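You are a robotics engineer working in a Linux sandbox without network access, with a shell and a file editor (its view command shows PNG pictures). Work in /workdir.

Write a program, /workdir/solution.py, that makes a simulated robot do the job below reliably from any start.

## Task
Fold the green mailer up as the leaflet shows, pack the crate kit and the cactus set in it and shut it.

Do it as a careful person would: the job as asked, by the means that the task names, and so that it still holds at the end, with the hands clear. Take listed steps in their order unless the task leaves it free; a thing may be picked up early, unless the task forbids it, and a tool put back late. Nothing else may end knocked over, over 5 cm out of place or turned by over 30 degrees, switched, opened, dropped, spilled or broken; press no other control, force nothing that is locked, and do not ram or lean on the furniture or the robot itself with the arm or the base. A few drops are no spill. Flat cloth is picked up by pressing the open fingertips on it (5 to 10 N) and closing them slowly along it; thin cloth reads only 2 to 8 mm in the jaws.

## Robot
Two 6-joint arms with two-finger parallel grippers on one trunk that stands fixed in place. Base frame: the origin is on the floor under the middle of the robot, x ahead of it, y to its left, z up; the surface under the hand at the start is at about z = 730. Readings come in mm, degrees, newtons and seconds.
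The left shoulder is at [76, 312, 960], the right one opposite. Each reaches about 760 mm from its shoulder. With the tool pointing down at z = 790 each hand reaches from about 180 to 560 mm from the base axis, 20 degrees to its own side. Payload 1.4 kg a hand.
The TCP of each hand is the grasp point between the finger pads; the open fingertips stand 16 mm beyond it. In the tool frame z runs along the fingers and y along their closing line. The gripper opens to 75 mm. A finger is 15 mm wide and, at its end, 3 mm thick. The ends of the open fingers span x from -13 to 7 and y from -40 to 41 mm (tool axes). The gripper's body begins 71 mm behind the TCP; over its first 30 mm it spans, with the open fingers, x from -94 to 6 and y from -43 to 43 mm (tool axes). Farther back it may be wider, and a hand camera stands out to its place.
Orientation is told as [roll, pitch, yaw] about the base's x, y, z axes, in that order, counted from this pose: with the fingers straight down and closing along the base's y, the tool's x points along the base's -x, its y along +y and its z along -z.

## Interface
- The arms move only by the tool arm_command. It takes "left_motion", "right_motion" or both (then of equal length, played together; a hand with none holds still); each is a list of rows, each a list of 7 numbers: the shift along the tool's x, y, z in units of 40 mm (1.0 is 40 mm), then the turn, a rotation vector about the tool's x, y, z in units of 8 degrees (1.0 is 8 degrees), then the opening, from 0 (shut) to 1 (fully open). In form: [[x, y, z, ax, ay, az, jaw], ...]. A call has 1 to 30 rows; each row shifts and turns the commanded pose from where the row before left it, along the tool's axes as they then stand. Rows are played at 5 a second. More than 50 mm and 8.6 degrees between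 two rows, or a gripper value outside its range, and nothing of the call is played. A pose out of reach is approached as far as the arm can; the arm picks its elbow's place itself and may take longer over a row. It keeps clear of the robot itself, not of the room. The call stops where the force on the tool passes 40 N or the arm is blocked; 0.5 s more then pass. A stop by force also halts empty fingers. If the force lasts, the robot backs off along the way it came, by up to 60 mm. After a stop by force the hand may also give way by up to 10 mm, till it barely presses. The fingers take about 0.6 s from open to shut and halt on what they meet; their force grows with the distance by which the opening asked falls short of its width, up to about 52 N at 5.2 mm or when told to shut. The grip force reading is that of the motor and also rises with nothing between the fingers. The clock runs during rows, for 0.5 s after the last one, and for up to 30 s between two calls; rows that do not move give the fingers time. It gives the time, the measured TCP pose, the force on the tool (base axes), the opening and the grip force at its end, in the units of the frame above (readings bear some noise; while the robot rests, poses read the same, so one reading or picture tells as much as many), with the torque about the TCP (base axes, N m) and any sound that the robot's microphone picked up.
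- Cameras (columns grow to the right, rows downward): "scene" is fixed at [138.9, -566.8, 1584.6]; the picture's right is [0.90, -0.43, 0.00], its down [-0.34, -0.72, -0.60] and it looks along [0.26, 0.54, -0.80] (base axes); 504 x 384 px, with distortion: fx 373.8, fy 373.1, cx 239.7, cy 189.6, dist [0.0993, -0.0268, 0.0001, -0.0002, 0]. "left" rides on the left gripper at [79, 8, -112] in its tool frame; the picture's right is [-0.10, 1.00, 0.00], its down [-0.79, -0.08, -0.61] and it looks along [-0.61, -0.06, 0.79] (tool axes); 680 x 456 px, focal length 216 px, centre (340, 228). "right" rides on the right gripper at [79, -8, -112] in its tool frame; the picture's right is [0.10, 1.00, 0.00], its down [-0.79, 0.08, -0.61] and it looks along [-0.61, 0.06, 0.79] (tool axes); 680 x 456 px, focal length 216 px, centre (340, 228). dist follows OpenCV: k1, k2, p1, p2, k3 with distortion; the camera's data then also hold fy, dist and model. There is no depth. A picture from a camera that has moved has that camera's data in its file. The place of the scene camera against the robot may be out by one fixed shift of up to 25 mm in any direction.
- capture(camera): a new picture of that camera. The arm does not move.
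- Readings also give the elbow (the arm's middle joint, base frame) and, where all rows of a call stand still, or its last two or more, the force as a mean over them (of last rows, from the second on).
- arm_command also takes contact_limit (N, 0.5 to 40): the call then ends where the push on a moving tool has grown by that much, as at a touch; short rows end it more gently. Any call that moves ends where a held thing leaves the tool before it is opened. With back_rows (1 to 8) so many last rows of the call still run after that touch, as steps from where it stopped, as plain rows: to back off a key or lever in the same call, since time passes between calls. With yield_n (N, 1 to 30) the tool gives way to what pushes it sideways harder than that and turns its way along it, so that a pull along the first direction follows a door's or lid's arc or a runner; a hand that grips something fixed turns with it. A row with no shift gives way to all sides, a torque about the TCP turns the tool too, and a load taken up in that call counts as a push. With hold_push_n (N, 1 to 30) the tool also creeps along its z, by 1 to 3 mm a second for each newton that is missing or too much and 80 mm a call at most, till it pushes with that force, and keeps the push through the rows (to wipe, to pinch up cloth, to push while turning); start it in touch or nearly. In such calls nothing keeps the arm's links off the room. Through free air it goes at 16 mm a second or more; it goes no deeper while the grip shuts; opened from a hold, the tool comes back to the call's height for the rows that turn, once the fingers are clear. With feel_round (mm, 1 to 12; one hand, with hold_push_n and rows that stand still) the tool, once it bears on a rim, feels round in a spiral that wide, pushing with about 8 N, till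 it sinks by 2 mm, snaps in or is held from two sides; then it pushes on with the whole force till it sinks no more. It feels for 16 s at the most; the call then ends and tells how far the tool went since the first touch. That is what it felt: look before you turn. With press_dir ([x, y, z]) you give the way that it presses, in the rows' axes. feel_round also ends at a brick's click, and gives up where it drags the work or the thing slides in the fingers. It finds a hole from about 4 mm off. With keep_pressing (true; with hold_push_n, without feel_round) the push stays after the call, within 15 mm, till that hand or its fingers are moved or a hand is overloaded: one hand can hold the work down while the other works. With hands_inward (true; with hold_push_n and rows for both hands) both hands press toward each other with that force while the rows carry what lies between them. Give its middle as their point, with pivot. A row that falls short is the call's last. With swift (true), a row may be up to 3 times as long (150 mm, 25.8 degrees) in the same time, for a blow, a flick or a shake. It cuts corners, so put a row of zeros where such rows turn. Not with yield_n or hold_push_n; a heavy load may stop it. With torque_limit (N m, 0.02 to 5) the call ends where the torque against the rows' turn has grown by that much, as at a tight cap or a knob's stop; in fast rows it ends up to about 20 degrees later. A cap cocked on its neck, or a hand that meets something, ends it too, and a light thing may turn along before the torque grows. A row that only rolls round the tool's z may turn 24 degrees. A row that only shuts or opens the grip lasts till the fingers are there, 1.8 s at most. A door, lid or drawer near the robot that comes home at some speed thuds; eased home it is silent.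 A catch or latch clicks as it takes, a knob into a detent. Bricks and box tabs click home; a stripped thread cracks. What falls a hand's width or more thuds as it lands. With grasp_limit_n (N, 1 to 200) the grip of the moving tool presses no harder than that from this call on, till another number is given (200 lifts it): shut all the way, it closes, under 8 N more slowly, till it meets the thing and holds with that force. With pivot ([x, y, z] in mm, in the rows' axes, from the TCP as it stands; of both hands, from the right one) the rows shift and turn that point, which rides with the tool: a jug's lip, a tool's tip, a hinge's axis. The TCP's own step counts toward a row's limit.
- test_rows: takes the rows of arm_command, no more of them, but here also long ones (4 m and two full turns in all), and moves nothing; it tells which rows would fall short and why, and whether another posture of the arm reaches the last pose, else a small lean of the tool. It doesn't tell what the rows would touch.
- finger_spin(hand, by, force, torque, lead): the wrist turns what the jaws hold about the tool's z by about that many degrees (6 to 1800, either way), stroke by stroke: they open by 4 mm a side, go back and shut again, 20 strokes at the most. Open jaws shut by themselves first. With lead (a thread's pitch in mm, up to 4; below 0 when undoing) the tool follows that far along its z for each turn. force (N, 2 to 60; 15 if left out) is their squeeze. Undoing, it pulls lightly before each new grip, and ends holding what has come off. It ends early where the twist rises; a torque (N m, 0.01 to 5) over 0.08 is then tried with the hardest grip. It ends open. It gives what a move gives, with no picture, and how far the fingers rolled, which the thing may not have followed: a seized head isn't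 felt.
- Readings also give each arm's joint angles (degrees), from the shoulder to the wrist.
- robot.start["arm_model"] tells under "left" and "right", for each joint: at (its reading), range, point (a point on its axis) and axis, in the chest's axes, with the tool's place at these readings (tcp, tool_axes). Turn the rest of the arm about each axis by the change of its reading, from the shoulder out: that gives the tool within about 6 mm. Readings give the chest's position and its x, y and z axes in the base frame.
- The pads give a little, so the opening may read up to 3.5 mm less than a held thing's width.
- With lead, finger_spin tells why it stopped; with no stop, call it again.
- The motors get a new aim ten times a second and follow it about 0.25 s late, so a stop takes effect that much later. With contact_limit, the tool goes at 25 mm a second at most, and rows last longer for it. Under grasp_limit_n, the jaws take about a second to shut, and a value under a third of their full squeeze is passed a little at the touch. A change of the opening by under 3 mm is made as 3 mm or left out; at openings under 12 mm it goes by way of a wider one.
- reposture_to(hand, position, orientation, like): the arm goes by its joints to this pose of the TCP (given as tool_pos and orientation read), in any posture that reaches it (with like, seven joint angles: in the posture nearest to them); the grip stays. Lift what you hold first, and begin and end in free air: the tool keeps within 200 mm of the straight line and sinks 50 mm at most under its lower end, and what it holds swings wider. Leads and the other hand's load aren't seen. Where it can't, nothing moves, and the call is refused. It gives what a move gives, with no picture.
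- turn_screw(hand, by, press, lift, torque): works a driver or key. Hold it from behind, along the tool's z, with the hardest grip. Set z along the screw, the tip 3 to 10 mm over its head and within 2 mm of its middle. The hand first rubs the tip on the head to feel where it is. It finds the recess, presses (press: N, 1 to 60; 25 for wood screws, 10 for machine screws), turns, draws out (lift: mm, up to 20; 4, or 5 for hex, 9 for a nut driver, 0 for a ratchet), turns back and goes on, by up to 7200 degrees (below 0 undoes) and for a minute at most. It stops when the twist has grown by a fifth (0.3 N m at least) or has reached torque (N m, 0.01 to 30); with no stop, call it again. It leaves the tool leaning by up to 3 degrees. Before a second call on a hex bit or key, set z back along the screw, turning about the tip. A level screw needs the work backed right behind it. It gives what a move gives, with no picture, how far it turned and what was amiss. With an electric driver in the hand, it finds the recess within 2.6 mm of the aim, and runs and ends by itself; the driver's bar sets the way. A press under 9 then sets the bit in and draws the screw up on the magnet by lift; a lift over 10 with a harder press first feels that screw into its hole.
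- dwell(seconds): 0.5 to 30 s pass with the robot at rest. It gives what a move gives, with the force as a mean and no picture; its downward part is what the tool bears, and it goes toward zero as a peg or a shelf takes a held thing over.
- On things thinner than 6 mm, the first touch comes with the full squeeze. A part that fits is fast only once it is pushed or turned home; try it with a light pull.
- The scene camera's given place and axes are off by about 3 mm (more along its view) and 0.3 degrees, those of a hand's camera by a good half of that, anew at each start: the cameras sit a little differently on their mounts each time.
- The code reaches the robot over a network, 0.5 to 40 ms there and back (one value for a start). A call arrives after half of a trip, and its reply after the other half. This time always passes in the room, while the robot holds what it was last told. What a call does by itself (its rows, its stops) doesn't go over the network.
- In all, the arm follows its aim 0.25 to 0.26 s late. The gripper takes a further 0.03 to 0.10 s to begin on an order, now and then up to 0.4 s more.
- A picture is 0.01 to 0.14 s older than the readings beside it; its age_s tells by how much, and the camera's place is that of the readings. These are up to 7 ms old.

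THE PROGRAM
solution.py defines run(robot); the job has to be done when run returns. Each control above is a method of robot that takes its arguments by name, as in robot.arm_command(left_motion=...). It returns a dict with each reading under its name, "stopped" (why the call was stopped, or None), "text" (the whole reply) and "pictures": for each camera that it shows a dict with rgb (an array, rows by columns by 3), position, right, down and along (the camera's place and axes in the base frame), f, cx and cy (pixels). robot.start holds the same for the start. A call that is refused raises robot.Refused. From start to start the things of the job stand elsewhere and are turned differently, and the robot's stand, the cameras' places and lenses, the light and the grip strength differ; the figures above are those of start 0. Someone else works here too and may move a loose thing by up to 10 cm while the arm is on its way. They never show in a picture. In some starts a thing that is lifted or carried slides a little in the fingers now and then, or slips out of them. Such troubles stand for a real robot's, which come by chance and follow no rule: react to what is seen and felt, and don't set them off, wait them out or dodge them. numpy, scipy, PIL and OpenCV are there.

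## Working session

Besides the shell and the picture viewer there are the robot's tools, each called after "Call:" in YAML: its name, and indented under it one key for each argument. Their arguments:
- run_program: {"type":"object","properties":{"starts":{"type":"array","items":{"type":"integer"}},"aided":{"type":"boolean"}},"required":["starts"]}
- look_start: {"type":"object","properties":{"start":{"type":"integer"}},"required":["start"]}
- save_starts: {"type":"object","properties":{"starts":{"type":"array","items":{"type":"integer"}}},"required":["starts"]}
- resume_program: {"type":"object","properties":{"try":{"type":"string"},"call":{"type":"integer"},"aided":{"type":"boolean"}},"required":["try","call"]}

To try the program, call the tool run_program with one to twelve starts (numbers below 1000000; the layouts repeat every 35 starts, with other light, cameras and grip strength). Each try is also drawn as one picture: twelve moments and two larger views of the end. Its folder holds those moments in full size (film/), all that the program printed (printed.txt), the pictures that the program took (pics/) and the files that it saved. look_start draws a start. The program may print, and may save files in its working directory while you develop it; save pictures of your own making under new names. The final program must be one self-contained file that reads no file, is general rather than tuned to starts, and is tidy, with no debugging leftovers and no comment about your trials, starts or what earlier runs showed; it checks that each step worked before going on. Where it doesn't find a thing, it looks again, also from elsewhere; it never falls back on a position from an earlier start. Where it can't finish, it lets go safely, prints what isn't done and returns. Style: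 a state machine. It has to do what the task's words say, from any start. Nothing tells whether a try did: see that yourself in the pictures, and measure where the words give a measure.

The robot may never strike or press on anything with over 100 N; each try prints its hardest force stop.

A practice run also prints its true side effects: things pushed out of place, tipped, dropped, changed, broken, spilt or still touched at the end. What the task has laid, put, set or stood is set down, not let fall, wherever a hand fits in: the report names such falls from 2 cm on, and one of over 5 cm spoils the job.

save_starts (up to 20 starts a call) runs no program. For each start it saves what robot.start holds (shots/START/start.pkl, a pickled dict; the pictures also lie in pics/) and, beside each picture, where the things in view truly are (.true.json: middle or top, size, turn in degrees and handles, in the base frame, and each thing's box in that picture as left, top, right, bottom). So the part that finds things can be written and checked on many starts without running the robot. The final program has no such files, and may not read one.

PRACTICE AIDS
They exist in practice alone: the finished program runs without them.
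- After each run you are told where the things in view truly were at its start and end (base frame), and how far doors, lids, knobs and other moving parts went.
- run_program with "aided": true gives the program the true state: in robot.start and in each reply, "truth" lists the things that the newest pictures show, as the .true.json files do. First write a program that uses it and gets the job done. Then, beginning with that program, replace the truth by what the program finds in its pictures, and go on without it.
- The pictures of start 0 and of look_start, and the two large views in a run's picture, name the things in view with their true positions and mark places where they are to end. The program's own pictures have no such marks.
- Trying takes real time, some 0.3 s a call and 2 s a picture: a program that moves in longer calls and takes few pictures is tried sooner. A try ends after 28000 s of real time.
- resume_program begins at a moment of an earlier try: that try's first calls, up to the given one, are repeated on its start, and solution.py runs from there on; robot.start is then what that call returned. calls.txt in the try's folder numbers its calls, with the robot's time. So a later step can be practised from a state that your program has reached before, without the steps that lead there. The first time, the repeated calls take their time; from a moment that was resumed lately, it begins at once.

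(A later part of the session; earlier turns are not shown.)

```bash
cd /workdir && cat src/g_2.py src/g_3.py src/g_4.py
```

```text
    @staticmethod
    def check_grip(hand, name, least=0.8, most=6.0):
        if not least < hand.arm.gap < most:
            raise Trouble("the fingers missed the " + name)

    def wall_grip(self, hand, u, tip=0.0, shift=(0, 0, 0), grip=DEEP, **how):
        """A waypoint for fingers on both faces of the front wall, which leans out by `tip` more than at rest."""
        slant, (height, roll) = 90 - self.box.angle["front"] + tip, grip
        return hand.to(vec(u, -HALF_V - height * sin(slant), CARD / 2 + height * cos(slant)) + shift,
                       turn(EX, slant) @ lean(0, roll, 90), **how)

    def take_wall(self, hand, u, grip=DEEP):
        """Comes down the front wall's slant and grips it."""
        slant = 90 - self.box.angle["front"]
        over = vec(u + 15, -HALF_V - 72 * sin(slant), CARD / 2 + 72 * cos(slant))
        hand.go(*hand.travel(over, turn(EX, slant) @ lean(0, grip[1], 90), 40, 80), self.wall_grip(hand, u, grip=grip, speed=10), free=True)
        self.rig.settle(hand.side, within=1.5)
        hand.go(hand.to(gap=0, rows=4), grasp_limit_n=200)
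        rep("took", hand)
        self.check_grip(hand, "front wall")

    def hold_wall(self, hand, u, grip=DEEP):
        """Grips the front wall, stands it upright and presses the mailer on the table."""
        self.take_wall(hand, u, grip)
        self.holder, self.box.angle["front"] = hand, 86
        hand.go(self.wall_grip(hand, u, grip=grip, push=(0, 0, -6), speed=5, rows=3))

    def fold_back(self):
        self.raise_back()
        self.set_back()

    def raise_back(self):
        actor, holder, box = self.right, self.left, self.box

        def fork(rise, angle, u=62, shift=(0, 0, 0), **how):
            out, share = vec(0, cos(angle), sin(angle)), angle / 90
            hinge = vec(u, -HALF_V, CARD / 2) + 2 * HALF_V * vec(0, cos(rise), sin(rise))
            return actor.to(hinge + 115 * out + shift, tool_frame(-vec(1, -0.2 + 0.22 * share, 0.12 + 0.22 * share), -out), **how)

        up, R, first = vec(0, -15, 70), lean(30), box.angle["back"] + box.angle["lid"] / 2
        place = np.maximum(self.flat_place, (380, 0, -90))
        actor.park()
        if first < 28:
            self.take_wall(holder, 25)
            self.set_down = holder, [self.wall_grip(holder, 25, speed=10)]
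            lift, box.place = self.wall_grip(holder, 25, 0, (0, 0, 15), speed=8), place
            holder.go(lift, self.wall_grip(holder, 25, 29, up, speed=10))
            actor.go(*actor.rise(110), fork(0, first, 175, up + vec(0, -20, 14), gap=OPEN, joints=True), fork(0, first, shift=up, speed=15))
            actor.go(actor.to(gap=0, rows=4), grasp_limit_n=200)
            self.check_grip(actor, "lid", most=14)
            self.rig.move(left=[self.wall_grip(holder, 25, 17, rows=8)], right=[fork(16, 16 + first, rows=8)])
            self.set_down = actor, [fork(0, 22, speed=10)]
            rep("handed", actor, holder)
            holder.go(holder.to(gap=36, rows=3), self.wall_grip(holder, 40, 17, (0, -10, 45), speed=12),
                      self.wall_grip(holder, 40, 8, (0, -8, 85), speed=12), holder.to(vec(20, 0, 105), R, speed=15),
                      holder.to(vec(20, 8, 50), gap=OPEN, speed=12))
            rep("released", actor, holder)
            holder.go(holder.to(vec(20, -3, 24), speed=12))
            self.rig.move(left=[holder.to(vec(20, -3, CARD + heel(R)), rows=6), holder.to(push=bear(R, 18), rows=3)],
                          right=[fork(0, 31, push=(0, -0.8, 1.4), rows=6), actor.to(rows=3)])
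            self.set_down = None
        else:
            self.recentre(place)
            holder.press(20, -3, R, OPEN, 18, 85)
            actor.go(*actor.rise(110), fork(0, first, 175, (0, 0, 14), gap=OPEN, joints=True), fork(0, first, speed=15))
        actor.go(*[fork(0, t, shift=5 * vec(0, -sin(t), cos(t)), gap=20, push=1.8 * vec(0, -sin(t), cos(t)), speed=10)
                   for t in (45, 60, 75, 88) if t > min(first, 80)])
        actor.go(actor.to(gap=0, rows=4))
        rep("up", actor, holder)
        self.check_grip(actor, "lid", most=14)
        far = np.linalg.norm(actor.where()[1:] - (HALF_V, CARD / 2))
        box.angle["back"] = 75
        self.rig.move(left=[holder.to(push=NO_PUSH, rows=3), holder.to(vec(30, -25, 85), speed=12), holder.to(vec(90, -40, 200), speed=25)],
                      right=[actor.to(push=NO_PUSH, rows=3)])
        actor.go(actor.to(actor.where() + vec(0, -5, 25), push=NO_PUSH, speed=10))
        out = -actor.axes()[:, 0]
        spot = (actor.where() + (140 - far) * unit(out * (0, 1, 1))) * (0, 1, 1) + 15 * EX
        self.take_lid(holder, spot, np.degrees(np.arctan2(out[2], out[1])))
        actor.go(actor.to(gap=45, push=NO_PUSH, rows=3), actor.back(90))
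        actor.park()

    def take_lid(self, hand, spot, angle):
        """Grips the standing lid from above, over the tuck flap."""
        R = turn(EX, angle - 90) @ lean(0, 34, 90)
        hand.go(*hand.travel(spot - 90 * R[:, 2], R, OPEN, 200), hand.to(spot, speed=15), free=True)
        hand.go(hand.to(gap=0, rows=4))
        rep("lid", hand)
        self.check_grip(hand, "lid")

    def set_back(self, top=144):
        """Tips the gripped lid over the base, which bears on the table, until the back crease has set."""
        hand, box = self.left, self.box

        def tipped(rise, wall, load, **how):
            lid = wall + 7 * load
            spot = vec(15, -HALF_V, CARD / 2) + sum(r * vec(0, cos(t), sin(t)) for r, t in ((97, rise), (58, wall), (82, lid)))
            return hand.to(spot, turn(EX, lid - 90) @ lean(0, 34, 90), push=(0, 0, -2.5 * load), **how)

        box.place = self.home.copy()
        self.set_down = hand, [tipped(1, 86, 0, speed=10)]
        hand.go(tipped(45, 98, 0, speed=10), tipped(60, 120, 0, speed=10))
        for rise, wall in ((40, 124), (20, 128), (0, 132), (0, top)):
            hand.go(tipped(rise, wall, 1, speed=8))
        self.rig.wait(15)
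        rep("held", hand)
        box.angle["back"] = 85
        hand.go(tipped(0, 120, 0.6, speed=10), tipped(1, 100, 0.3, speed=10), tipped(1, 86, 0, speed=10))
        self.set_down = None
        hand.go(hand.to(gap=50, rows=3), hand.back(85))
        hand.park()

    def let_go(self, hand):
        hand.go(hand.to(push=NO_PUSH, rows=2), hand.to(gap=44, rows=3), hand.back(55))
        self.box.angle["front"] = min(self.box.angle["front"], 89.5 if self.locked else 80)
        hand.park(100)

    def lid_grip(self, hand, wall, lift=0.0, tip=0.0, **how):
        """A waypoint for fingers on both faces of the standing lid, with the back wall at this angle."""
        spot = hand.on("lid", 25, LID_V + 84, -CARD / 2, {"back": wall})[0]
        return hand.to(spot + lift * EZ, turn(EX, wall + tip + self.box.angle["lid"] - 90) @ lean(0, 42, 90), **how)

    def hold_lid(self, hand, wall=86):
        """Takes the standing lid from above and stands the back wall nearly upright on the table."""
        R = turn(EX, 6) @ lean(0, 42, 90)
        spot = hand.on("lid", 25, LID_V + 84, -CARD / 2)[0] + 8 * EY
        hand.go(*hand.travel(spot - 85 * R[:, 2], R, OPEN, 200), hand.to(spot, speed=15), free=True)
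        hand.go(self.lid_grip(hand, wall, speed=8), hand.to(gap=0, rows=6), hand.to(push=(0, 0, -4), rows=3), grasp_limit_n=200)
        self.holder, self.box.angle["back"] = hand, wall
        rep("lid", hand)
        self.check_grip(hand, "lid")

    def leave_lid(self, hand):
        R = turn(EX, 6) @ lean(0, 42, 90)
        hand.go(hand.to(push=NO_PUSH, rows=2), hand.to(gap=OPEN, rows=3), hand.to(hand.where() - 85 * R[:, 2] + 8 * EY, R, speed=15))
        hand.park()

    def fold_ear(self, side, end):
        actor, holder = self.pair(side)
        name = "%s %s ear" % (side, end)
        if end == "back":
            self.hold_lid(holder)
        else:
            self.hold_wall(holder, 38)
        self.hover(actor, {"back": (65, 95)})
        self.push_ear(actor, name)
        actor.park()
        (self.leave_lid if end == "back" else self.let_go)(holder)

    def push_ear(self, hand, name):
        """Pushes an ear round its crease with the shut fingers, and holds it until the crease has set."""
        back = "back" in name
        top = 157 if back else 144

        def contact(angle, load=0.0, shift=(0, 0, 0), **how):
            spot, inward = hand.on(name, EAR_U + 34, 60 if back else -67, 5, {name: angle})
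            R = turn(EZ, np.interp(angle, (0, 90, 150), (10, -25, -46))) @ lean(0, 52) if back else lean(0, 44, 90)
            spot[2] = 16 if back else 19
            return hand.to(spot + shift, R, 0, load * inward, **how)

        first = self.box.angle[name] - 25
        away = vec(55, 5, 30) if back else vec(20, -5, 55)
        hand.go(*hand.rise(70), contact(first, shift=away, speed=20), contact(first, speed=12))
        for t in (*np.arange(first + 35, top - 10, 25), top):
            if hand.follow([contact(t, 1.5, speed=8)], 6, 2) > 12:
                break
        else:
            self.rig.wait(12)
        rep("%.0f" % t, hand)
        self.box.angle[name] = 0.6 * t
        hand.ease()
        hand.go(*[contact(a, speed=10) for a in np.linspace(t - 25, min(t - 30, 70), 3)],
                contact(min(t - 30, 70), shift=(40, 0, 35), speed=15))

    def hover(self, hand, ranges):
        """Looks at the mailer from over the hand's own side of it."""
        hand.go(*hand.travel(vec(175, -10, 90), lean(10, 28), 0, 90), free=True)
        return self.observe([hand.side], ranges, 10)

    @staticmethod
    def under_side(hand, angle, reach=108, shift=(0, 0, 0), **how):
        """A waypoint for the shut fingers under the side panel at this angle, so far from its crease."""
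        outer = hand.side + " outer"
        spot = hand.on(outer, HALF_U + reach, -3, 5, {outer: angle})[0]
        return hand.to(spot + shift, lean(28, np.interp(angle, (30, 90), (50, 40))), 0, **how)

    def raise_side(self, side):
        """Lifts the mailer by its lid to get the fingers under the side panel, and bends that up."""
        actor, holder = self.pair(side)
        under, self.heard = partial(self.under_side, actor), self.rig.clicks
        self.hold_lid(holder, 85)
        self.hover(actor, {"back": (60, 95)})
        actor.go(under(0, 150, (0, 0, 50), speed=20), free=True)
        self.set_down = holder, [self.lid_grip(holder, 85, speed=8)]
        holder.go(self.lid_grip(holder, 86, 54, 3, push=NO_PUSH, speed=8))
        self.rig.settle(holder.side, within=2)
        actor.go(under(0, 145, (0, 0, 20), speed=12), under(0, 108, (0, 0, 18), speed=10), under(0, 108, (0, 0, 46), speed=8))
        self.rig.move(**{side: [under(30, rows=8)], holder.side: [self.lid_grip(holder, 84, 8, rows=8)]})
        self.rig.settle(holder.side, within=2)
        self.set_down = None
        holder.go(self.lid_grip(holder, 84, push=(0, 0, -4), rows=4))
        actor.go(*[under(t, speed=12) for t in (45, 60, 78)], actor.to(rows=10))
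        rep("raised", actor, holder)
        actor.go(*[under(t, speed=15) for t in (60, 45, 30)], under(28, 160, speed=15))
        self.box.angle[side + " outer"] = 40
        actor.park()
        holder.go(self.lid_grip(holder, 89, speed=4), holder.to(rows=5))
        self.leave_lid(holder)

    def roll_side(self, side):
        """Rolls the raised side panel over the ears and pinches it till its tab is in the slot."""
        actor, holder = self.pair(side)
        outer, top, inner = (side + part for part in (" outer", " top", " inner"))
        under, first = partial(self.under_side, actor), dict(self.box.angle)

        def over(angle, **how):
            roll = np.interp(angle, (0, 60, 90, 120, 150), (40, 27, 25, 19, 10))
            spot, inward = actor.on(inner, INNER_U + 42, -3, np.interp(angle, (60, 130), (4, 0)),
                                    {outer: 90, top: min(angle, 90), inner: max(0, angle - 90)})
            gap = max(0.0, (np.interp(angle, (0, 45, 90, 130), (80, 94, 93, 87)) - spot[0]) / cos(roll))
            return actor.to(spot, lean(33, roll), gap, inward * np.interp(angle, (90, 140), (1.5, 0)), finger=-1, **how)

        if first["back"] < 77:
            self.hold_lid(holder, 89)
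            self.leave_lid(holder)
        self.hold_wall(holder, 38, SIDELONG)
        if first[top] + first[inner] < 45:
            low = max(first[outer] - 15, 10)
            actor.go(*actor.rise(110), under(low, 160, (25, 0, 20), joints=True), under(low, 150, speed=15), under(low, speed=10),
                     *[under(t, speed=12) for t in (30, 45, 60, 75, 88) if t > min(first[outer], 80)])
            self.box.angle.update({outer: 80, top: first[top] + 5, inner: first[inner] + 5})
            angles = (15, 40, 65, 90, 110, 130, 146)
        else:
            actor.go(*actor.rise(110), actor.to(vec(190, -3, 70), lean(28, 45), OPEN, finger=1, joints=True),
                     *[actor.to(vec(u, -3, w), finger=1, speed=12) for u, w in ((165, 40), (135, 26), (92, 40))])
            self.box.angle[outer] = 80
            angles = (90, 110, 130, 146)
        rep("up", actor, holder)
        self.observe([side], {outer: (0, 95), "back": (65, 95)}, 6)
        if self.box.angle[outer] < 60:
            raise Trouble("the %s wall did not rise" % side)
        actor.go(*[over(t, speed=8) for t in angles])
        self.box.angle.update({outer: 60, top: 45, inner: 40})
        rep("over", actor, holder, finger=-1)
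        if not self.lock_tab(actor):
            raise Trouble("the %s tab is not in its slot" % side)
        self.box.angle.update({name: 89.5 for name in (outer, side + " front ear", side + " back ear")})
        self.box.angle.update({top: 84, inner: 96, "front": 88, "back": 88})
        self.locked.add(side)
        actor.park()
        self.let_go(holder)

    def lock_tab(self, hand):
        """Pinches the doubled wall, its tab riding over the base, rocks the hand to hook the tab into its slot, and
        presses the wall's top; tells whether the tab has clicked home."""
        def pinch(w, roll, gap, **how):
            return hand.to(vec(75, -3, w), lean(33, roll), gap, finger=-1, shut=True, **how)

        hand.go(hand.to(vec(53, -3, 18), lean(33, -7), 37, NO_PUSH, finger=-1, speed=4))
        hand.go(pinch(20, -7, 15, rows=8), pinch(20, 0, 10, rows=4), grasp_limit_n=25)
        rep("shut", hand, finger=-1)
        hooked = hand.arm.gap < 13
        if hooked:
            hand.go(hand.to(push=(0, 0, -14), rows=3), pinch(18, -16, 20, rows=8), pinch(18, 0, 10, rows=6))
            rep("rocked", hand, finger=-1)
        hand.go(hand.to(push=NO_PUSH, rows=2), hand.to(gap=30, rows=3), hand.to(vec(80, -25, 85), lean(33, 10), 36, speed=12), free=True)
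        rep("left", hand)
        R = lean(10, 4, 90)
        for u in (78, 73, 83) * hooked:
            if self.rig.clicks > self.heard:
                break
            hand.go(hand.to(vec(u, -4, 85), R, 0, speed=15), hand.to(vec(u, -2, 70), speed=8), free=True)
            self.rig.settle(hand.side)
            hand.go(hand.to(vec(u, -2, 61), speed=4), hand.to(push=bear(R, 22), rows=6), hand.to(rows=2))
            rep("pressed", hand)
            hand.go(hand.to(push=NO_PUSH, rows=4), hand.to(vec(u, -4, 85), speed=10))
        return self.rig.clicks > self.heard
```

```bash
cd /workdir && cat src/g_5.py src/g_6.py src/g_7.py
```

```text
    def spot(self, pack, hand, centre, span, level=TABLE_Z):
        """Tells whether the hand's camera shows the pack near a place."""
        view = self.rig.look(hand.side)
        found = pack.find(view, centre, span, level)
        note("pack", pack.name[:4], np.round(pack.scores[:2], 2).tolist(), pack.place, self.rig.robot.truth.get(pack.name, {}).get("centre"), self.rig.robot.truth.get(pack.name, {}).get("yaw"), views=[view], job=None)
        return found

    def seek(self, pack):
        """Searches the table from both sides for a pack; gives the hand on its side, or None."""
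        for hand in self.pair(pack.side):
            s = hand.arm.sign
            for x, y, pitch, jaw, centre in SEARCHES:
                hand.go(*hand.rise(120), Way(vec(x, y * s, 900), from_rpy(0, pitch, 0), jaw=jaw, joints=True), free=True)
                if self.spot(pack, hand, vec(*centre) * (1, s), 240):
                    pack.side = "left" if pack.place[1] > self.box.place[1] else "right"
                    if pack.side != hand.side:
                        hand.park()
                    return self.pair(pack.side)[0]
            hand.park()
        return None

    def grip_for(self, pack, hand, spot=None):
        """The tool axes with which the hand best takes the pack by two sides, or holds it over a spot; or None."""
        def room(R):
            u, v, w = self.box.local(pack.at(z=7) + CORNERS @ R.T).T
            apart = np.max([np.abs(u) - WING_U - 50, v - HALF_V - 20], 0).min() if self.locked else 99
            reach = min(hand.arm.reach(pack.at(z=z), R) for z in (5, 90))
            return reach > 10, min(apart, 20), reach

        tool = hand.flip[:, None] * lean(0, PACK_ROLL, 90) * vec(1, hand.flip[0], 1)
        if spot is not None:
            return turn(EZ, -90 + 30 * hand.arm.sign) @ tool
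        best = max((turn(EZ, pack.place[2] + yaw) @ tool for yaw in range(0, 360, 180 if pack.half[0] > 30 else 90)), key=room)
        return best if room(best)[0] else None

    def pull_near(self, pack, hand):
        """Has a close look at a far pack and drags it nearer under the fingertips; tells whether it was there."""
        expected, press = pack.at(z=TALL), 7.0
        R = hand.arm.reaching(expected + 20 * EZ, -10)
        if R is None:
            raise Trouble("the %s lies out of reach" % pack.name)
        hand.go(*hand.rise(90), Way(expected - 80 * R[:, 2] + 25 * EZ, R, jaw=1, joints=True), free=True)
        if not self.spot(pack, hand, expected, 110):
            return False
        if np.linalg.norm(pack.at(z=TALL) - expected) > 35:
            return True
        first = pack.at(z=TALL + heel(R))
        last = vec(520, hand.arm.sign * max(abs(first[1]) - 15, 160), first[2])
        way = unit(last - first)
        first = first - 6 * way
        hand.go(Way(first + 20 * EZ, R, jaw=0.3, speed=15), free=True)
        self.rig.settle(hand.side, within=1.5)
        hand.go(Way(first, speed=6), Way(push=(0, 0, -press), rows=3))
        rep("on top", hand)
        on_top = hand.arm.pose()[0][2] > first[2] - 9
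        if on_top:
            hand.go(Way(last, push=(*(0.2 * press * way[:2]), -press), speed=9), Way(rows=2))
        rep("pulled", hand)
        here = np.r_[hand.arm.pose()[0][:2], first[2]]
        hand.go(Way(here, push=NO_PUSH, rows=3), Way(here + 70 * EZ, speed=15), free=True)
        pack.place[:2] = here[:2]
        return on_top

    def take(self, pack, hand):
        """Picks up a pack that has been seen on the table; gives the hand that holds it."""
        seen = True
        for _ in range(8):
            hand = hand if seen else self.seek(pack)
            if hand is None:
                raise Trouble("the %s is not in sight" % pack.name)
            R, expected = self.grip_for(pack, hand), pack.at()
            if R is None:
                seen = self.pull_near(pack, hand)
                continue
            hand.go(*hand.rise(90), Way(pack.at(z=90), R, jaw=1, joints=True), Way(pack.at(z=55), speed=15), free=True)
            seen = self.spot(pack, hand, expected, 75)
            held = self.grip_for(pack, hand)
            if not seen or held is None or np.linalg.norm(pack.at() - expected) > 25 or held[:, 0] @ R[:, 0] < 0.85:
                continue
            width = 2 * pack.half[int(abs(held[:, 1] @ (pack.at(1) - pack.at())) < 0.7)]
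            hand.go(Way(pack.at(z=28), held, speed=8), free=True)
            self.rig.settle(hand.side, within=1.5)
            hand.go(Way(pack.at(z=7), speed=6), Way(jaw=0, rows=7), grasp_limit_n=18)
            rep("gripped", hand)
            if abs(hand.arm.gap - width) < 5:
                self.set_down = hand, [Way(pack.at(z=45), held, joints=True), Way(pack.at(z=7), speed=8)]
                hand.go(Way(pack.at(z=45), speed=10), free=True, carrying=True)
                return hand
            hand.go(Way(jaw=1, rows=3), *hand.rise(90))
            seen = False
        raise Trouble("the %s cannot be picked up" % pack.name)

    def in_way(self, pack):
        return pack.place[0] < 500 and abs(pack.place[1]) < 290

    def set_aside(self, pack):
        """Finds a pack and, if it lies where the mailer is worked on, sets it farther back."""
        hand = self.seek(pack)
        if hand is None:
            raise Trouble("the %s is not in sight" % pack.name)
        y = pack.place[1]
        others = [other.at() for other in self.packs if other is not pack and other.place is not None]
        spots = [vec(ahead, hand.arm.sign * aside, TABLE_Z) for ahead in (525, 545) for aside in np.linspace(max(abs(y) - 10, 175), 170, 4)]
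        spots = [p for p in spots if not self.box.covers(p, 58) and all(np.linalg.norm(p - other) > 110 for other in others)]
        if self.in_way(pack) and spots:
            hand = self.take(pack, hand)
            hand.go(Way(spots[0] + 45 * EZ, self.grip_for(pack, hand, spots[0]), speed=15), free=True, carrying=True)
            self.rig.settle(hand.side, within=1.5)
            hand.go(Way(spots[0] + 6 * EZ, speed=6), Way(rows=2), Way(jaw=1, rows=4), Way(spots[0] + 70 * EZ, speed=12))
            self.set_down, pack.place[:2] = None, spots[0][:2]
        hand.park()

    def clear_way(self):
        for pack in self.packs:
            self.set_aside(pack)

    def keep_clear(self):
        """Sets aside a pack that the last pictures show to have come in the way."""
        for pack, view in [(pack, view) for pack in self.packs for view in self.views if view.arm]:
            if pack.find(view, (400, 200 * view.arm.sign), 110) and self.in_way(pack) and pack.place[0] < 485:
                note("in the way", pack.name, pack.place)
                pack.side = view.arm.side
                self.set_aside(pack)

    def put_in(self, pack, hand, level):
        """Sets the pack that the hand holds down in the middle of the box."""
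        R, width = lean(11, PACK_ROLL, 90), hand.arm.gap
        hand.go(hand.to(vec(235, 0, 55), R, joints=True), hand.to(vec(190, -50, 90), speed=20), hand.to(vec(120, -100, 100), speed=20),
                free=True, carrying=True)
        if self.observe([hand.side], {"lid": (-15, 25)}) < LIKELY:
            raise Trouble("the mailer is not in sight")
        if abs(hand.arm.gap - width) > 5:
            raise Trouble("the %s slipped from the fingers" % pack.name)
        self.set_down = None
        hand.go(hand.to(vec(0, -5, 85), speed=15), free=True, carrying=True)
        self.rig.settle(hand.side, within=1.5)
        rep("over", hand)
        hand.go(hand.to(vec(0, 0, level + 30), speed=8), hand.to(vec(0, 1, level + 15), speed=5), hand.to(rows=2))
        rep("down", hand)
        hand.go(hand.to(gap=width + 6, rows=4), hand.to(vec(12, -2, 70), speed=10))

    def stow(self, pack):
        """Puts a pack in the box, if it lies on the table, and makes sure that it is in there."""
        hand, level = self.seek(pack), CARD + TALL * len(self.packed)
        if hand:
            hand = self.take(pack, hand)
            self.put_in(pack, hand, level)
        viewer, R = hand or self.pair(pack.side)[0], lean(11, PACK_ROLL, 90)
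        viewer.go(*viewer.travel(vec(30, -12, 100), R, OPEN, 70 if hand else 120), free=True)
        found = self.spot(pack, viewer, self.box.at(0, 0, 0), 45, TABLE_Z + level)
        viewer.park()
        if not found and (not hand or self.seek(pack)):
            raise Trouble("the %s is not in the mailer" % pack.name)
        self.packed.append(pack)

    def clamp(self, hand, name, spot, R, thick, press):
        """Comes in along the fingers, shuts them on the card and presses the mailer on the table."""
        hand.go(*hand.travel(spot - 65 * R[:, 2], R, 40, 90), free=True)
        self.rig.settle(hand.side, within=2)
        hand.go(hand.to(spot, speed=10), hand.to(gap=0, rows=6), hand.to(push=(0, 0, -press), rows=3), grasp_limit_n=200)
        rep("clamp", hand)
        self.holder = hand
        self.check_grip(hand, name, *thick)

    def fold_on_lid(self, actor, name, u, v, R, away, top, backing, give):
        """Folds a flap of the standing lid: the front finger pushes it round, as hard as it takes, until the other
        finger is behind the lid; then the two pinch it till the crease has set. The hand that holds the mailer
        pushes back with the share `backing` of the force."""
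        holder, panel = self.pair(actor.side)[1], PANELS[name]
        behind = actor.on("lid", 0, LID_V + 50)[0][1]

        def contact(angle, load=0.0, pull=0.0, shift=(0, 0, 0), **how):
            spot, inward = actor.on(name, u, v, np.interp(angle, (0, 90, 130), (6, 3, 1)), {name: angle})
            outward = actor.on(name, u, v, 0, {name: angle - 90})[1]
            spot = spot - EY * give * np.interp(angle, (10, 35, 65, 105), (0, 1, 0.8, 0.1)) * (load > 0.9)
            gap = max(0.0, behind + np.interp(angle, (40, 100, 135), (0, 7, 0)) - spot[1])
            return actor.to(spot + shift, R, gap, load * inward + pull * outward, finger=-1, **how), spot, inward, outward

        def play(way):
            back = Way(push=vec(*(-backing * way.push[:2]), holder.arm.push[2]), rows=2)
            self.rig.move(**{actor.side: [way], holder.side: [back]})

        first = min(self.box.angle[name], 85)
        actor.go(*actor.rise(90), contact(first - 22, shift=away, joints=True)[0], contact(first - 22, speed=15)[0], free=True)
        self.rig.settle(actor.side, within=2)
        load, pull = 1.5, 0.0
        for angle in np.linspace(first + 8, min(top, 112), max(2, int((120 - first) / 14))):
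            for _ in range(6):
                way, spot, inward, outward = contact(angle, load, pull, speed=6)
                play(way)
                lag = spot - actor.where(-1)
                load = np.clip(load + np.clip(0.25 * lag @ inward, -2, 2), 1, 14)
                pull = np.clip(pull + 0.2 * lag @ outward, -0.5 * load, 0.5 * load)
                if lag @ inward < 4:
                    break
            self.box.angle[name] = angle
            rep("%.0f %.1fN %.1f" % (angle, load, pull), actor, holder, finger=-1)
            if lag @ inward > 10:
                break
        else:
            if top > 112:
                for angle, share in ((128, 0.7), (143, 0.35), (top, 0.2)):
                    play(contact(angle, share * load, 2.0, speed=4)[0])
                    rep("%.0f" % angle, actor, holder, finger=-1)
                self.rig.wait(15)
        self.box.angle[name] = 0.6 * angle
        for share, left in ((0.85, 0.2), (0.72, 0.2), (0.58, 0.05), (0.42, 0)):
            play(contact(share * angle, left * load, speed=6)[0])
        actor.go(contact(0.42 * angle, shift=away, speed=15)[0])

    def fold_tuck(self):
        actor, holder, box = self.right, self.left, self.box
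        self.hover(holder, {"lid": (-15, 25), "tuck": (-15, 110)})
        self.clamp(holder, "lid", holder.on("lid", 56, LID_V + 34, -CARD / 2)[0],
                   turn(EX, box.angle["back"] + box.angle["lid"] - 90) @ lean(0, 66, 90), (0.8, 6), 5)
        self.fold_on_lid(actor, "tuck", -8, TUCK_V + 38, lean(6, 35, 90), vec(120, 0, 30), 100, 0.8, 0)
        actor.park(150)
        holder.go(holder.to(gap=30, push=NO_PUSH, rows=4), holder.back(65))
        holder.park()

    def fold_wing(self, side):
        actor, holder = self.pair(side)
        name = side + " wing"
        self.hover(holder, {"lid": (-15, 25)})
        self.clamp(holder, "side wall", vec(79.5, -20, 47), lean(38), (5, 14), 7)
        self.hover(actor, {name: (-15, 120)})
        actor.go(actor.to(vec(190, 20, 110), lean(0, 66, 90), joints=True))
        self.fold_on_lid(actor, name, WING_U + 31, LID_V + 40, lean(0, 68, 90), vec(70, 0, 15), 156, 0.3, 12)
        actor.park()
        holder.go(holder.to(gap=36, push=NO_PUSH, rows=4), holder.back(65))
        holder.park()

    def shut_lid(self):
        """Bears on the tuck till the lid leans, bends the tuck between two fingers, puts it in behind the front wall
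        and presses the lid home."""
        hand = self.right

        def straddle(lid, tuck, shift=(0, 0, 0), **how):
            angles = {"lid": lid, "tuck": tuck}
            front = hand.on("tuck", 0, TUCK_V + 38, np.interp(lid + tuck, (110, 160), (3, 0.5)), angles)[0]
            back, inward = hand.on("lid", 0, TUCK_V - 36, np.interp(tuck, (95, 120), (7, 0)), angles)
            span = back - front
            pitch = max(np.degrees(np.arctan2(span[2], span[1])), np.interp(lid, (0, 25), (6, 2)))
            gap = span @ inward / (vec(0, cos(pitch), sin(pitch)) @ inward)
            return hand.to(front + shift, turn(EX, pitch) @ lean(0, 32, 90), min(OPEN, gap), finger=-1, **how)

        def pressing(lid, gap, press, **how):
            spot = hand.on("lid", 0, TUCK_V - 34, 2, {"lid": lid})[0]
            return hand.to(spot, turn(EX, 12) @ lean(0, 32, 90), gap, (0, 0, -press), 1, **how)

        self.hover(hand, {"tuck": (30, 125), "lid": (-15, 60)})
        first, tuck = self.box.angle["lid"], self.box.angle["tuck"]
        hand.go(*hand.rise(150), straddle(first, tuck, (110, 0, 25), joints=True), straddle(first, tuck, (0, 0, 14), speed=15), free=True)
        self.rig.settle(hand.side, within=2)
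        hand.go(straddle(first + 2, tuck + 4, speed=5), *[straddle(max(lid, first + 5), t, push=(0, 0, -press), speed=5)
                                                          for lid, t, press in ((10, 82, 2.5), (15, 100, 3.5), (19, 113, 3.5), (26, 120, 4))])
        rep("bent", hand, finger=-1)
        for lid in (36, 46, 55, 64):
            hand.follow([straddle(max(lid, first + 5), 121, push=(0, -0.5, np.interp(lid, (36, 55), (-4, -2.5))), speed=6)], 5, 2)
            rep("%.0f" % lid, hand, finger=-1)
        hand.go(pressing(68, 46, 4, speed=8), pressing(70, 66, 4, rows=2))
        rep("opened", hand, finger=1)
        hand.follow([pressing(lid, 66, 4, speed=4) for lid in (80, 92)], 4, 2)
        rep("home", hand, finger=1)
        self.rig.wait(25)
        self.box.angle.update({"lid": 90, "tuck": 90, "left wing": 90, "right wing": 90})
        hand.go(hand.to(gap=OPEN, push=NO_PUSH, rows=2), *hand.rise(170), hand.to(vec(150, -10, 170)))
        hand.park()

    def recentre(self, goal):
        """Takes the mailer by its front wall and puts it back where it is worked on, if it has strayed."""
        off = self.box.place - goal
        if abs(off[0] - 2) < 17 and abs(off[1]) < 18 and abs(wrap(off[2])) < 7:
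            return
        hand = self.left if off[1] > 0 else self.right
        self.hover(hand, {})
        self.take_wall(hand, 15)
        self.box.place = goal.copy()
        hand.go(self.wall_grip(hand, 15, 0, (0, 0, 1), speed=6), free=True)
        self.rig.settle(hand.side, within=1.5)
        self.let_go(hand)
        self.survey({})

    def survey(self, ranges):
        """With the hands away: finds the mailer and the creases named in `ranges`, from elsewhere if need be."""
        if self.observe(["left", "right", "scene"], ranges) < LIKELY:
            self.look_around()
            if self.observe(["left", "right", "scene"], ranges) < LIKELY:
                raise Trouble("the mailer is not in sight")

    def stand_clear(self):
        """Sets down and lets go of whatever is held, and takes both hands away, the one that holds the mailer last."""
        def attempt(hand, move):
            try:
                move()
            except self.mishaps:
                self.rig.halt(hand.side)

        for side in HANDS:
            self.rig.halt(side)
        if self.set_down:
            carrier, ways = self.set_down
            attempt(carrier, lambda: carrier.go(*ways))
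            self.set_down = None
        for hand in sorted((self.left, self.right), key=lambda hand: hand is self.holder):
            if not hand.parked():
                attempt(hand, lambda: hand.go(Way(jaw=min(1.0, (hand.arm.gap + 32) / OPEN), rows=5)))
                for _ in range(3):
                    attempt(hand, lambda: hand.go(hand.back(28)))
                attempt(hand, lambda: hand.go(*hand.rise(130)))
                attempt(hand, lambda: hand.park(0))

    def states(self):
        def folded(name, least):
            return lambda: self.box.angle[name] > least

        walls, lid = {"back": (60, 95), "front": (60, 92)}, {"lid": (-15, 25)}
        states = [State("find the blank", self.find), State("clear the way", self.clear_way),
                  State("slide the blank into place", lambda: self.bring(self.flat_place), {}),
                  State("fold the front wall", self.fold_front, {"front": (0, 105)}, folded("front", 72), 7),
                  State("fold the back wall", self.fold_back, {"back": (-5, 105), "front": (50, 95), "lid": (-10, 30)}, folded("back", 70))]
        for side, end in (("right", "back"), ("left", "back"), ("left", "front"), ("right", "front")):
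            name = "%s %s ear" % (side, end)
            states.append(State("fold the " + name, partial(self.fold_ear, side, end), {**walls, name: (-70, 115)}, folded(name, 76)))
        for side in ("right", "left"):
            outer = {side + " outer": (0, 95), **walls}
            states.append(State("raise the %s side" % side, partial(self.raise_side, side), outer, folded(side + " outer", 22)))
            states.append(State("roll the %s side" % side, partial(self.roll_side, side),
                                {**outer, side + " top": (0, 95), side + " inner": (0, 100)}, lambda side=side: side in self.locked))
        for pack in self.packs:
            states.append(State("pack the " + pack.name, partial(self.stow, pack), {}, lambda pack=pack: pack in self.packed, 5))
        states.append(State("fold the tuck", self.fold_tuck, {"tuck": (-15, 125), **lid}, folded("tuck", 30)))
        for side in ("right", "left"):
            name = side + " wing"
            states.append(State("fold the " + name, partial(self.fold_wing, side), {name: (-15, 120), **lid}, folded(name, 84)))
        return states + [State("shut the lid", self.shut_lid, {"lid": (0, 94), "tuck": (20, 125)}, folded("lid", 82))]

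    def pass_through(self, state):
        """Acts, looks, and acts again until the state's work is seen to be done; gives what went wrong, or None."""
        trouble, lost = None, False
        for attempt in range(state.tries):
            try:
                if lost:
                    self.survey(state.ranges)
                    if state.worked and state.worked():
                        return None
                if self.box.angle["back"] > 70:
                    self.recentre(self.home)
                if state.ranges is not None and len(self.locked) < 2:
                    self.keep_clear()
                state.action()
                if state.worked is None:
                    return None
                self.survey({k: span for k, span in state.ranges.items() if k.split()[0] not in self.locked or "wing" in k})
                if state.worked():
                    return None
                trouble, lost = "the card does not stay folded", False
            except self.mishaps as mishap:
                trouble, lost = str(mishap), state.ranges is not None
                mishap_note(mishap)
                self.stand_clear()
            save("r%d" % self.rig.robot.n, self, "RETRY " + trouble)
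        return trouble

    def work(self, first=0, last=99):
        states = self.states()
        for number, state in list(enumerate(states))[first:last]:
            save("s%d" % number, self, state.name)
            trouble = self.pass_through(state)
            if trouble:
                print("Not done: %s (%s)." % ("; ".join(s.name for s in states[number:]), trouble))
                log("GAVE UP")
                return
        save("end", self, "END")
        print("The mailer is packed and shut.")
```

```bash
cd /workdir && cat src/dev.py src/x.py src/x2.py ed.py t.sh; cat tmp/feas.py tmp/lib.py tmp/r5.py; ls runs | tail -15
```

```text
# ======================= dev helpers
import pickle, time, os, json
np.set_printoptions(precision=1,suppress=True,linewidth=200)
LOGF=None;DRY=False;JOB=None
def log(*a):
    global LOGF
    if DRY: return
    if LOGF is None: LOGF=open('log.txt','a')
    print(*[f'{x:.2f}' if isinstance(x,float) else x for x in a],file=LOGF,flush=True)
SHORT={'front wall':('F','front'),'back wall':('B','back'),'lid':('lid','lid'),'tuck flap':('tuck','tuck')}
for s_,c_ in(('left','L'),('right','R')):
    SHORT.update({s_+' '+a:(c_+b,s_+' '+c) for a,b,c in(('front ear','fe','front ear'),('back ear','be','back ear'),('outer wall','o','outer'),('wall top','t','top'),('inner wall','i','inner'),('lid wing','w','wing'))})
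class Spy:
    def __init__(s,robot,n=0):
        s.robot=robot;s.n=n;s.start=robot.start;s.Refused=robot.Refused;s.truth={};s.told={};s.last='';s.fresh={};s.t=0;s.take(robot.start)
    def take(s,r):
        s.t=r.get('t',s.t)
        if r.get('truth'):
            s.fresh={t['name']:t for t in r['truth']};s.truth.update(s.fresh)
    def __getattr__(s,k):
        f=getattr(s.robot,k)
        def g(**kw):
            old=s.fresh;r=f(**kw);s.n+=1;s.take(r)
            if k=='capture' and s.last=='capture': s.fresh={**old,**s.fresh}
            s.last=k
            if k=='arm_command':
                ex=[l[:150] for l in r['text'].split('\n') if not l.startswith(('left_','right_','chest','t:')) and 'joints allow' not in l and 'stops so far' not in l]
                if ex: log('   #',s.n,ex)
            return r
        return g
    def now(s): return {v[1]:s.truth['green mailer '+k]['now'] for k,v in SHORT.items() if 'green mailer '+k in s.truth}
    def angles(s):
        o=' '.join(f"{v[0]}={s.fresh['green mailer '+k]['now']:.0f}" for k,v in SHORT.items() if 'green mailer '+k in s.fresh and abs(s.fresh['green mailer '+k]['now']-s.told.get(k,0))>1.5)
        s.told.update({k:s.fresh['green mailer '+k]['now'] for k,v in SHORT.items() if v[0]+'=' in o})
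        m=s.fresh.get('green mailer')
        return o+(f" |{m['centre'][0]:.0f},{m['centre'][1]:.0f},{m['yaw']:.0f}"+(f" tilt {m['tilt']}" if m['tilt'] else '') if m else '')
def reg():
    import sys,types
    m=types.ModuleType('sol');m.__dict__.update(globals());sys.modules['sol']=m
    for v in list(globals().values()):
        if isinstance(v,type) and v.__module__==__name__: v.__module__='sol'
def save(name,job,tag=''):
    if DRY: return
    reg();r=job.rig.robot;job.rig.robot=None;m=job.mishaps;job.mishaps=None;v=job.views;job.views=[]
    pickle.dump((job,r.n),open(f'ck_{name}.pkl','wb'));job.rig.robot=r;job.mishaps=m;job.views=v
    if r.t>1650: raise SystemError('too long')
    log('CK',name,tag,'call',r.n,'t',int(r.t),time.strftime('%H:%M'),'cpu',int(time.process_time()))
def load(path,robot):
    global JOB
    reg();JOB,n=pickle.load(open('/workdir/runs/'+path,'rb'))
    JOB.rig.robot=Spy(robot,n);JOB.mishaps=(Trouble,robot.Refused);return JOB
def new(robot):
    global JOB
    JOB=Job(Spy(robot));return JOB
def note(*a,views=None,job=None,quiet=False,ranges=()):
    if DRY: return
    spy=JOB.rig.robot;t=spy.now()
    if views:
        b=JOB.box;reg()
        pickle.dump(([{k:x for k,x in v.__dict__.items() if k not in('green','mix','arm','shade')} for v in views],b.place,b.angle,t),open(f'ob_{spy.n:03d}.pkl','wb'))
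    if quiet: return
    if job:
        b=job.box;fr=[v for k,v in SHORT.items() if 'green mailer '+k in spy.fresh]
        log(spy.n,*a,b.place,' '.join(f'{v[0]}~{b.angle[v[1]]:.0f}' for v in SHORT.values() if v[1] in ranges or v in fr and abs(b.angle[v[1]]-t[v[1]])>4),'::',spy.angles())
    else: log(spy.n,*a)
def rep(tag,*hs,finger=0):
    if DRY: return
    f=lambda x:'('+','.join(f'{v:.0f}' for v in x)+')'
    log(JOB.rig.robot.n,tag,*[f"{h.side[0]}:{f(h.where(finger))} e{f(h.flip*(h.box.R.T@(h.arm.pose()[0]-h.arm.aim()[0])))} F{f(h.flip*(h.box.R.T@h.arm.force))} g{h.arm.gap:.0f}" for h in hs],'::',JOB.rig.robot.angles())
def mishap_note(e):
    import traceback
    if DRY: raise e
    log('MISHAP',str(e)[:150],[x.name for x in traceback.extract_tb(e.__traceback__)[1:] if x.name not in('go','move','send','plan')][-3:])
def cheat(job):
    if not DRY: job.box.angle.update(job.rig.robot.now())
def guard(f):
    def run(robot):
        try: f(robot)
        except Exception as e:
            if DRY: raise
            import traceback;log('EXC',repr(e)[:200],[f'{x.name}:{x.line[:50]}' for x in traceback.extract_tb(e.__traceback__)[1:] if x.name not in('go','move','send')][-3:])
    return run
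def drift(job,tag=''):
    rig=job.rig;Q={s:[] for s in HANDS};A=rig.arm
    for sg in (1,-1):
        rig.send({s:[A[s].row_to(A[s].q_aim+sg*d) for d in (1.2,2.5,2.5,1.2,0,0)] for s in HANDS})
        for s in HANDS: Q[s].append(A[s].q.copy());A[s].way[:]=-sg
    f=lambda x:' '.join(f'{v:.2f}' for v in x)
    log('drift',tag,*[f"{s[0]}: {f(np.mean(Q[s],0)-A[s].q_aim)} half {f((Q[s][0]-Q[s][1])/2)}" for s in HANDS])
def auto(robot,*paths):
    """loads the checkpoint that fits the resumed moment"""
    reg();best=[]
    for p in paths:
        j,n=pickle.load(open('/workdir/runs/'+p,'rb'));r=j.rig.reply;s=robot.start
        best.append((sum(np.abs(np.array(r[k+'_joint angles'])-s[k+'_joint angles']).sum() for k in HANDS)*10+abs(r['t']-s['t'])*.2,p))
    p=min(best)[1];log('LOAD',p,min(best)[0]);return load(p,robot)
@guard
def run(robot):
    new(robot).work()
def packtest(j):
    for pack in j.packs:
        try:
            hand=j.take(pack,j.seek(pack));rep('taken',hand)
        except j.mishaps as e: mishap_note(e)
        j.stand_clear()
@guard
def run(robot):
    j=new(robot)
    for number,state in enumerate(j.states()):
        save("s%d"%number,j,state.name)
        if j.pass_through(state):
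            log("GAVE UP",state.name)
            if number in (1,13,14): continue
            if 0<number<13 and robot is not None and j.rig.robot.t<1100: packtest(j)
            return
    save("end",j,"END")
def sub(f,a,b,n=1):
    s=open('/workdir/src/'+f).read();assert a in s,(f,a);open('/workdir/src/'+f,'w').write(s.replace(a,b) if n==0 else s.replace(a,b,n))
def cut(f,a,z,b):
    """replace from a up to (not including) z"""
    s=open('/workdir/src/'+f).read();i=s.index(a);k=s.index(z,i) if z else len(s);open('/workdir/src/'+f,'w').write(s[:i]+b+s[k:])
#!/bin/bash
# t.sh FIRST [N]: tails of the logs from run FIRST on
cd /workdir; for d in runs/*; do n=$(basename $d | cut -d_ -f1); if [ $((10#$n)) -ge $1 ]; then echo "== $d"; grep "^CK" $d/log.txt | tail -1;  grep -v "^CK" $d/log.txt | tail -${2:-6} | cut -c1-${3:-200}; fi; done
exec(open('/workdir/tmp/lib.py').read())
import traceback,multiprocessing as mp
DRY=True;Rig.anchor=Rig.wait=Rig.look=lambda s,n:None;Rig.settle=lambda s,*a,**k:None;Job.observe=lambda *a,**k:1.0;Job.check_grip=lambda *a,**k:None;Job.bring=lambda *a:None
def mv(self,left=(),right=(),free=False,**o):
    plans={s:self.plan(self.arm[s],w) for s,w in zip(HANDS,(left,right)) if w};cl=(np.zeros((1,3)),['x'])
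    n=max(len(p) for p in plans.values())
    for k in range(n):
        for s,p in plans.items():
            if k<len(p): a=self.arm[s];a.row(*p[k]);a.q=a.q_aim;a.gap=max(9,a.jaw*75 or JOB.__dict__[s].gap)
        if k%2==0 or k==n-1: W[:]=np.minimum(W,clear(self,cl)[0][:5])
    self.clicks+=0
Rig.move=mv
def one(p):
    global JOB,W
    JOB=j=job(0,(*p,-90));j.home=vec(*p,-90);b=j.box;out=[];j.flat_place=vec(*p,-90)
    def stow(side):
        h=j.pair(side)[0];j.take=lambda p,h:h;j.seek=lambda p:h;j.spot=lambda *a:True;a=h.arm;a.q=a.q_aim=a.solve(vec(530,a.sign*170,775),j.grip_for(j.packs[0],h,1));j.stow(j.packs[0])
    steps=[('front',j.fold_front),('raise',j.raise_back),('set',j.set_back)]+[(s[0]+e[0]+'ear',lambda s=s,e=e:j.fold_ear(s,e)) for s,e in(('right','back'),('left','back'),('left','front'),('right','front'))]
    steps+=[(s[0]+f.__name__[:4],lambda s=s,f=f:f(s)) for s in('right','left') for f in (j.raise_side,j.roll_side)]+[(s[0]+'stow',lambda s=s:stow(s)) for s in HANDS]+[('tuck',j.fold_tuck)]+[(s[0]+'wing',lambda s=s:j.fold_wing(s)) for s in HANDS]+[('shut',j.shut_lid)]
    for name,f in steps:
        W=np.full(5,99.)
        for h in(j.left,j.right):
            a=h.arm;a.q=a.q_aim=a.solve(vec(270,a.sign*380,900),DOWN);a.cmd=a.fk(a.q)
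        try: f()
        except Trouble as e:
            if 'tab is' not in str(e): out.append(f'{name}:X{str(e)[4]}'+str(np.round(b.local(vec(*map(float,str(e).split('[')[1][:-1].split())))).astype(int).tolist()).replace(' ',''));continue
        bad=[f'{k}{x:.0f}' for k,x,l in zip(('arms','hands','table','joint','plank'),W,(15,5,3,3,8)) if x<l]
        if bad: out.append(name+':'+','.join(bad))
    return f'{p} '+' '.join(out)
with mp.Pool(8) as P: print('\n'.join(P.map(one,eval(sys.argv[1]))))
import sys,types,glob
exec(open('/workdir/solution.py').read().split('@guard')[0])
exec(open('/workdir/src/dry_dev.py').read())
class Fake:
    start={};Refused=Exception
def start(n):
    st=pickle.load(open(f'/workdir/shots/{n}/start.pkl','rb'));arms={s:Arm(st,s) for s in HANDS};tr={}
    for f in glob.glob(f'/workdir/shots/{n}/**/*.true.json',recursive=True):
        d=json.load(open(f));d=d['things'] if isinstance(d,dict) else d
        tr.update({t['name']:t for t in d})
    return st,arms,{k:View(k,p,arms) for k,p in st['pictures'].items()},tr
def ob(path):
    reg();vs,place,angle,t=pickle.load(open(glob.glob('/workdir/runs/'+path)[0],'rb'));out=[]
    for d in vs:
        v=View.__new__(View);v.nudge=np.zeros(6);v.__dict__.update(d);f=v.rgb.astype(np.float32)
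        v.green=cv2.GaussianBlur((f[...,1]-f[...,0])/(f.sum(-1)+20),(0,0),0.7);v.mix=f[...,1]-.85*f[...,0];v.shade=cv2.GaussianBlur(np.log(f.sum(-1)+30),(0,0),.7);out.append(v)
    return out,Mailer(place,angle),t
def draw(v,m=None,reach=3,sc=1):
    im=(255*(v.rgb[...,::-1]/255.)**.7).astype(np.uint8);im[v.free<.5,0]=160
    im=cv2.resize(im,None,fx=sc,fy=sc)
    if m is not None:
        o,P,off,n=m.matches(v,reach)
        for p,e in zip(v.project(P),off): cv2.circle(im,tuple(int(round(x)) for x in (p+.5)*sc-.5),1,(0,255,255) if abs(e)<1.5 else (0,0,255),-1)
    return im if v.name=='scene' else im[::-1,::-1].copy()
def mont(ims,c,name='a',size=None):
    h,w=size or ims[0].shape[:2];ims=[cv2.resize(i,(w,h),interpolation=cv2.INTER_AREA) for i in ims]
    while len(ims)%c: ims.append(ims[0]*0)
    cv2.imwrite(f'/workdir/tmp/{name}.png',np.vstack([np.hstack(ims[k:k+c]) for k in range(0,len(ims),c)]))

def job(n=0,place=(405,-10,-90)):
    f=Fake();f.start=start(n)[0];j=Job(f);j.box.place=vec(*place);return j
def rch(h,spot,R):
    w=h.to(vec(*spot),R);return round(h.arm.reach(w.tip,w.R))
exec(open('/workdir/tmp/lib.py').read())
j=job(0,(412,0,-90));j.locked={'left','right'}
def room(pack,hand,R):
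    u, v, w = j.box.local(pack.at(z=7) + CORNERS @ R.T).T
    return min(hand.arm.reach(pack.at(z=z), R) for z in (5, 90)),np.max([np.abs(u) - WING_U - 50, v - HALF_V - 20], 0).min()
for k,hand in ((0,j.left),(1,j.right)):
  pack=j.packs[k];tool = hand.flip[:, None] * lean(0, PACK_ROLL, 90) * vec(1, hand.flip[0], 1)
  for x,y in ((540,160),(520,160),(500,160),(520,180),(500,180),(520,220),(540,250),(480,190)):
    o=[]
    for yaw in range(0,180 if k==0 else 90,15):
        pack.place=vec(x,y*hand.arm.sign,yaw)
        r=[room(pack,hand,turn(EZ,yaw+t)@tool) for t in range(0,360,180 if k==0 else 90)]
        b=max(r,key=lambda r:min(r[0]-10,r[1]-5));o.append('%d/%d'%b)
    print(k,x,y,' '.join(o))
# leaflet lean
st,arms,v,tr=start(19);s=v['scene']
def plane(a,b): return np.cross(vec(*a,TABLE_Z)-s.p,vec(*b,TABLE_Z)-s.p)
d=unit(np.cross(plane((630,165),(750,138)),plane((638,-265),(750,-335))));print(d,np.degrees(np.arctan2(d[0],d[2])))
st,arms,v,tr=start(30);s=v['scene']
d=unit(np.cross(plane((620,237),(750,272)),plane((607,-187),(750,-203))));print(d,np.degrees(np.arctan2(d[0],d[2])))
079_start130
080_start133
081_start130
082_start142
082_start144
082_start149
082_start150
082_start151
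082_start153
082_start154
082_start158
082_start160
082_start167
082_start171
082_start172
```

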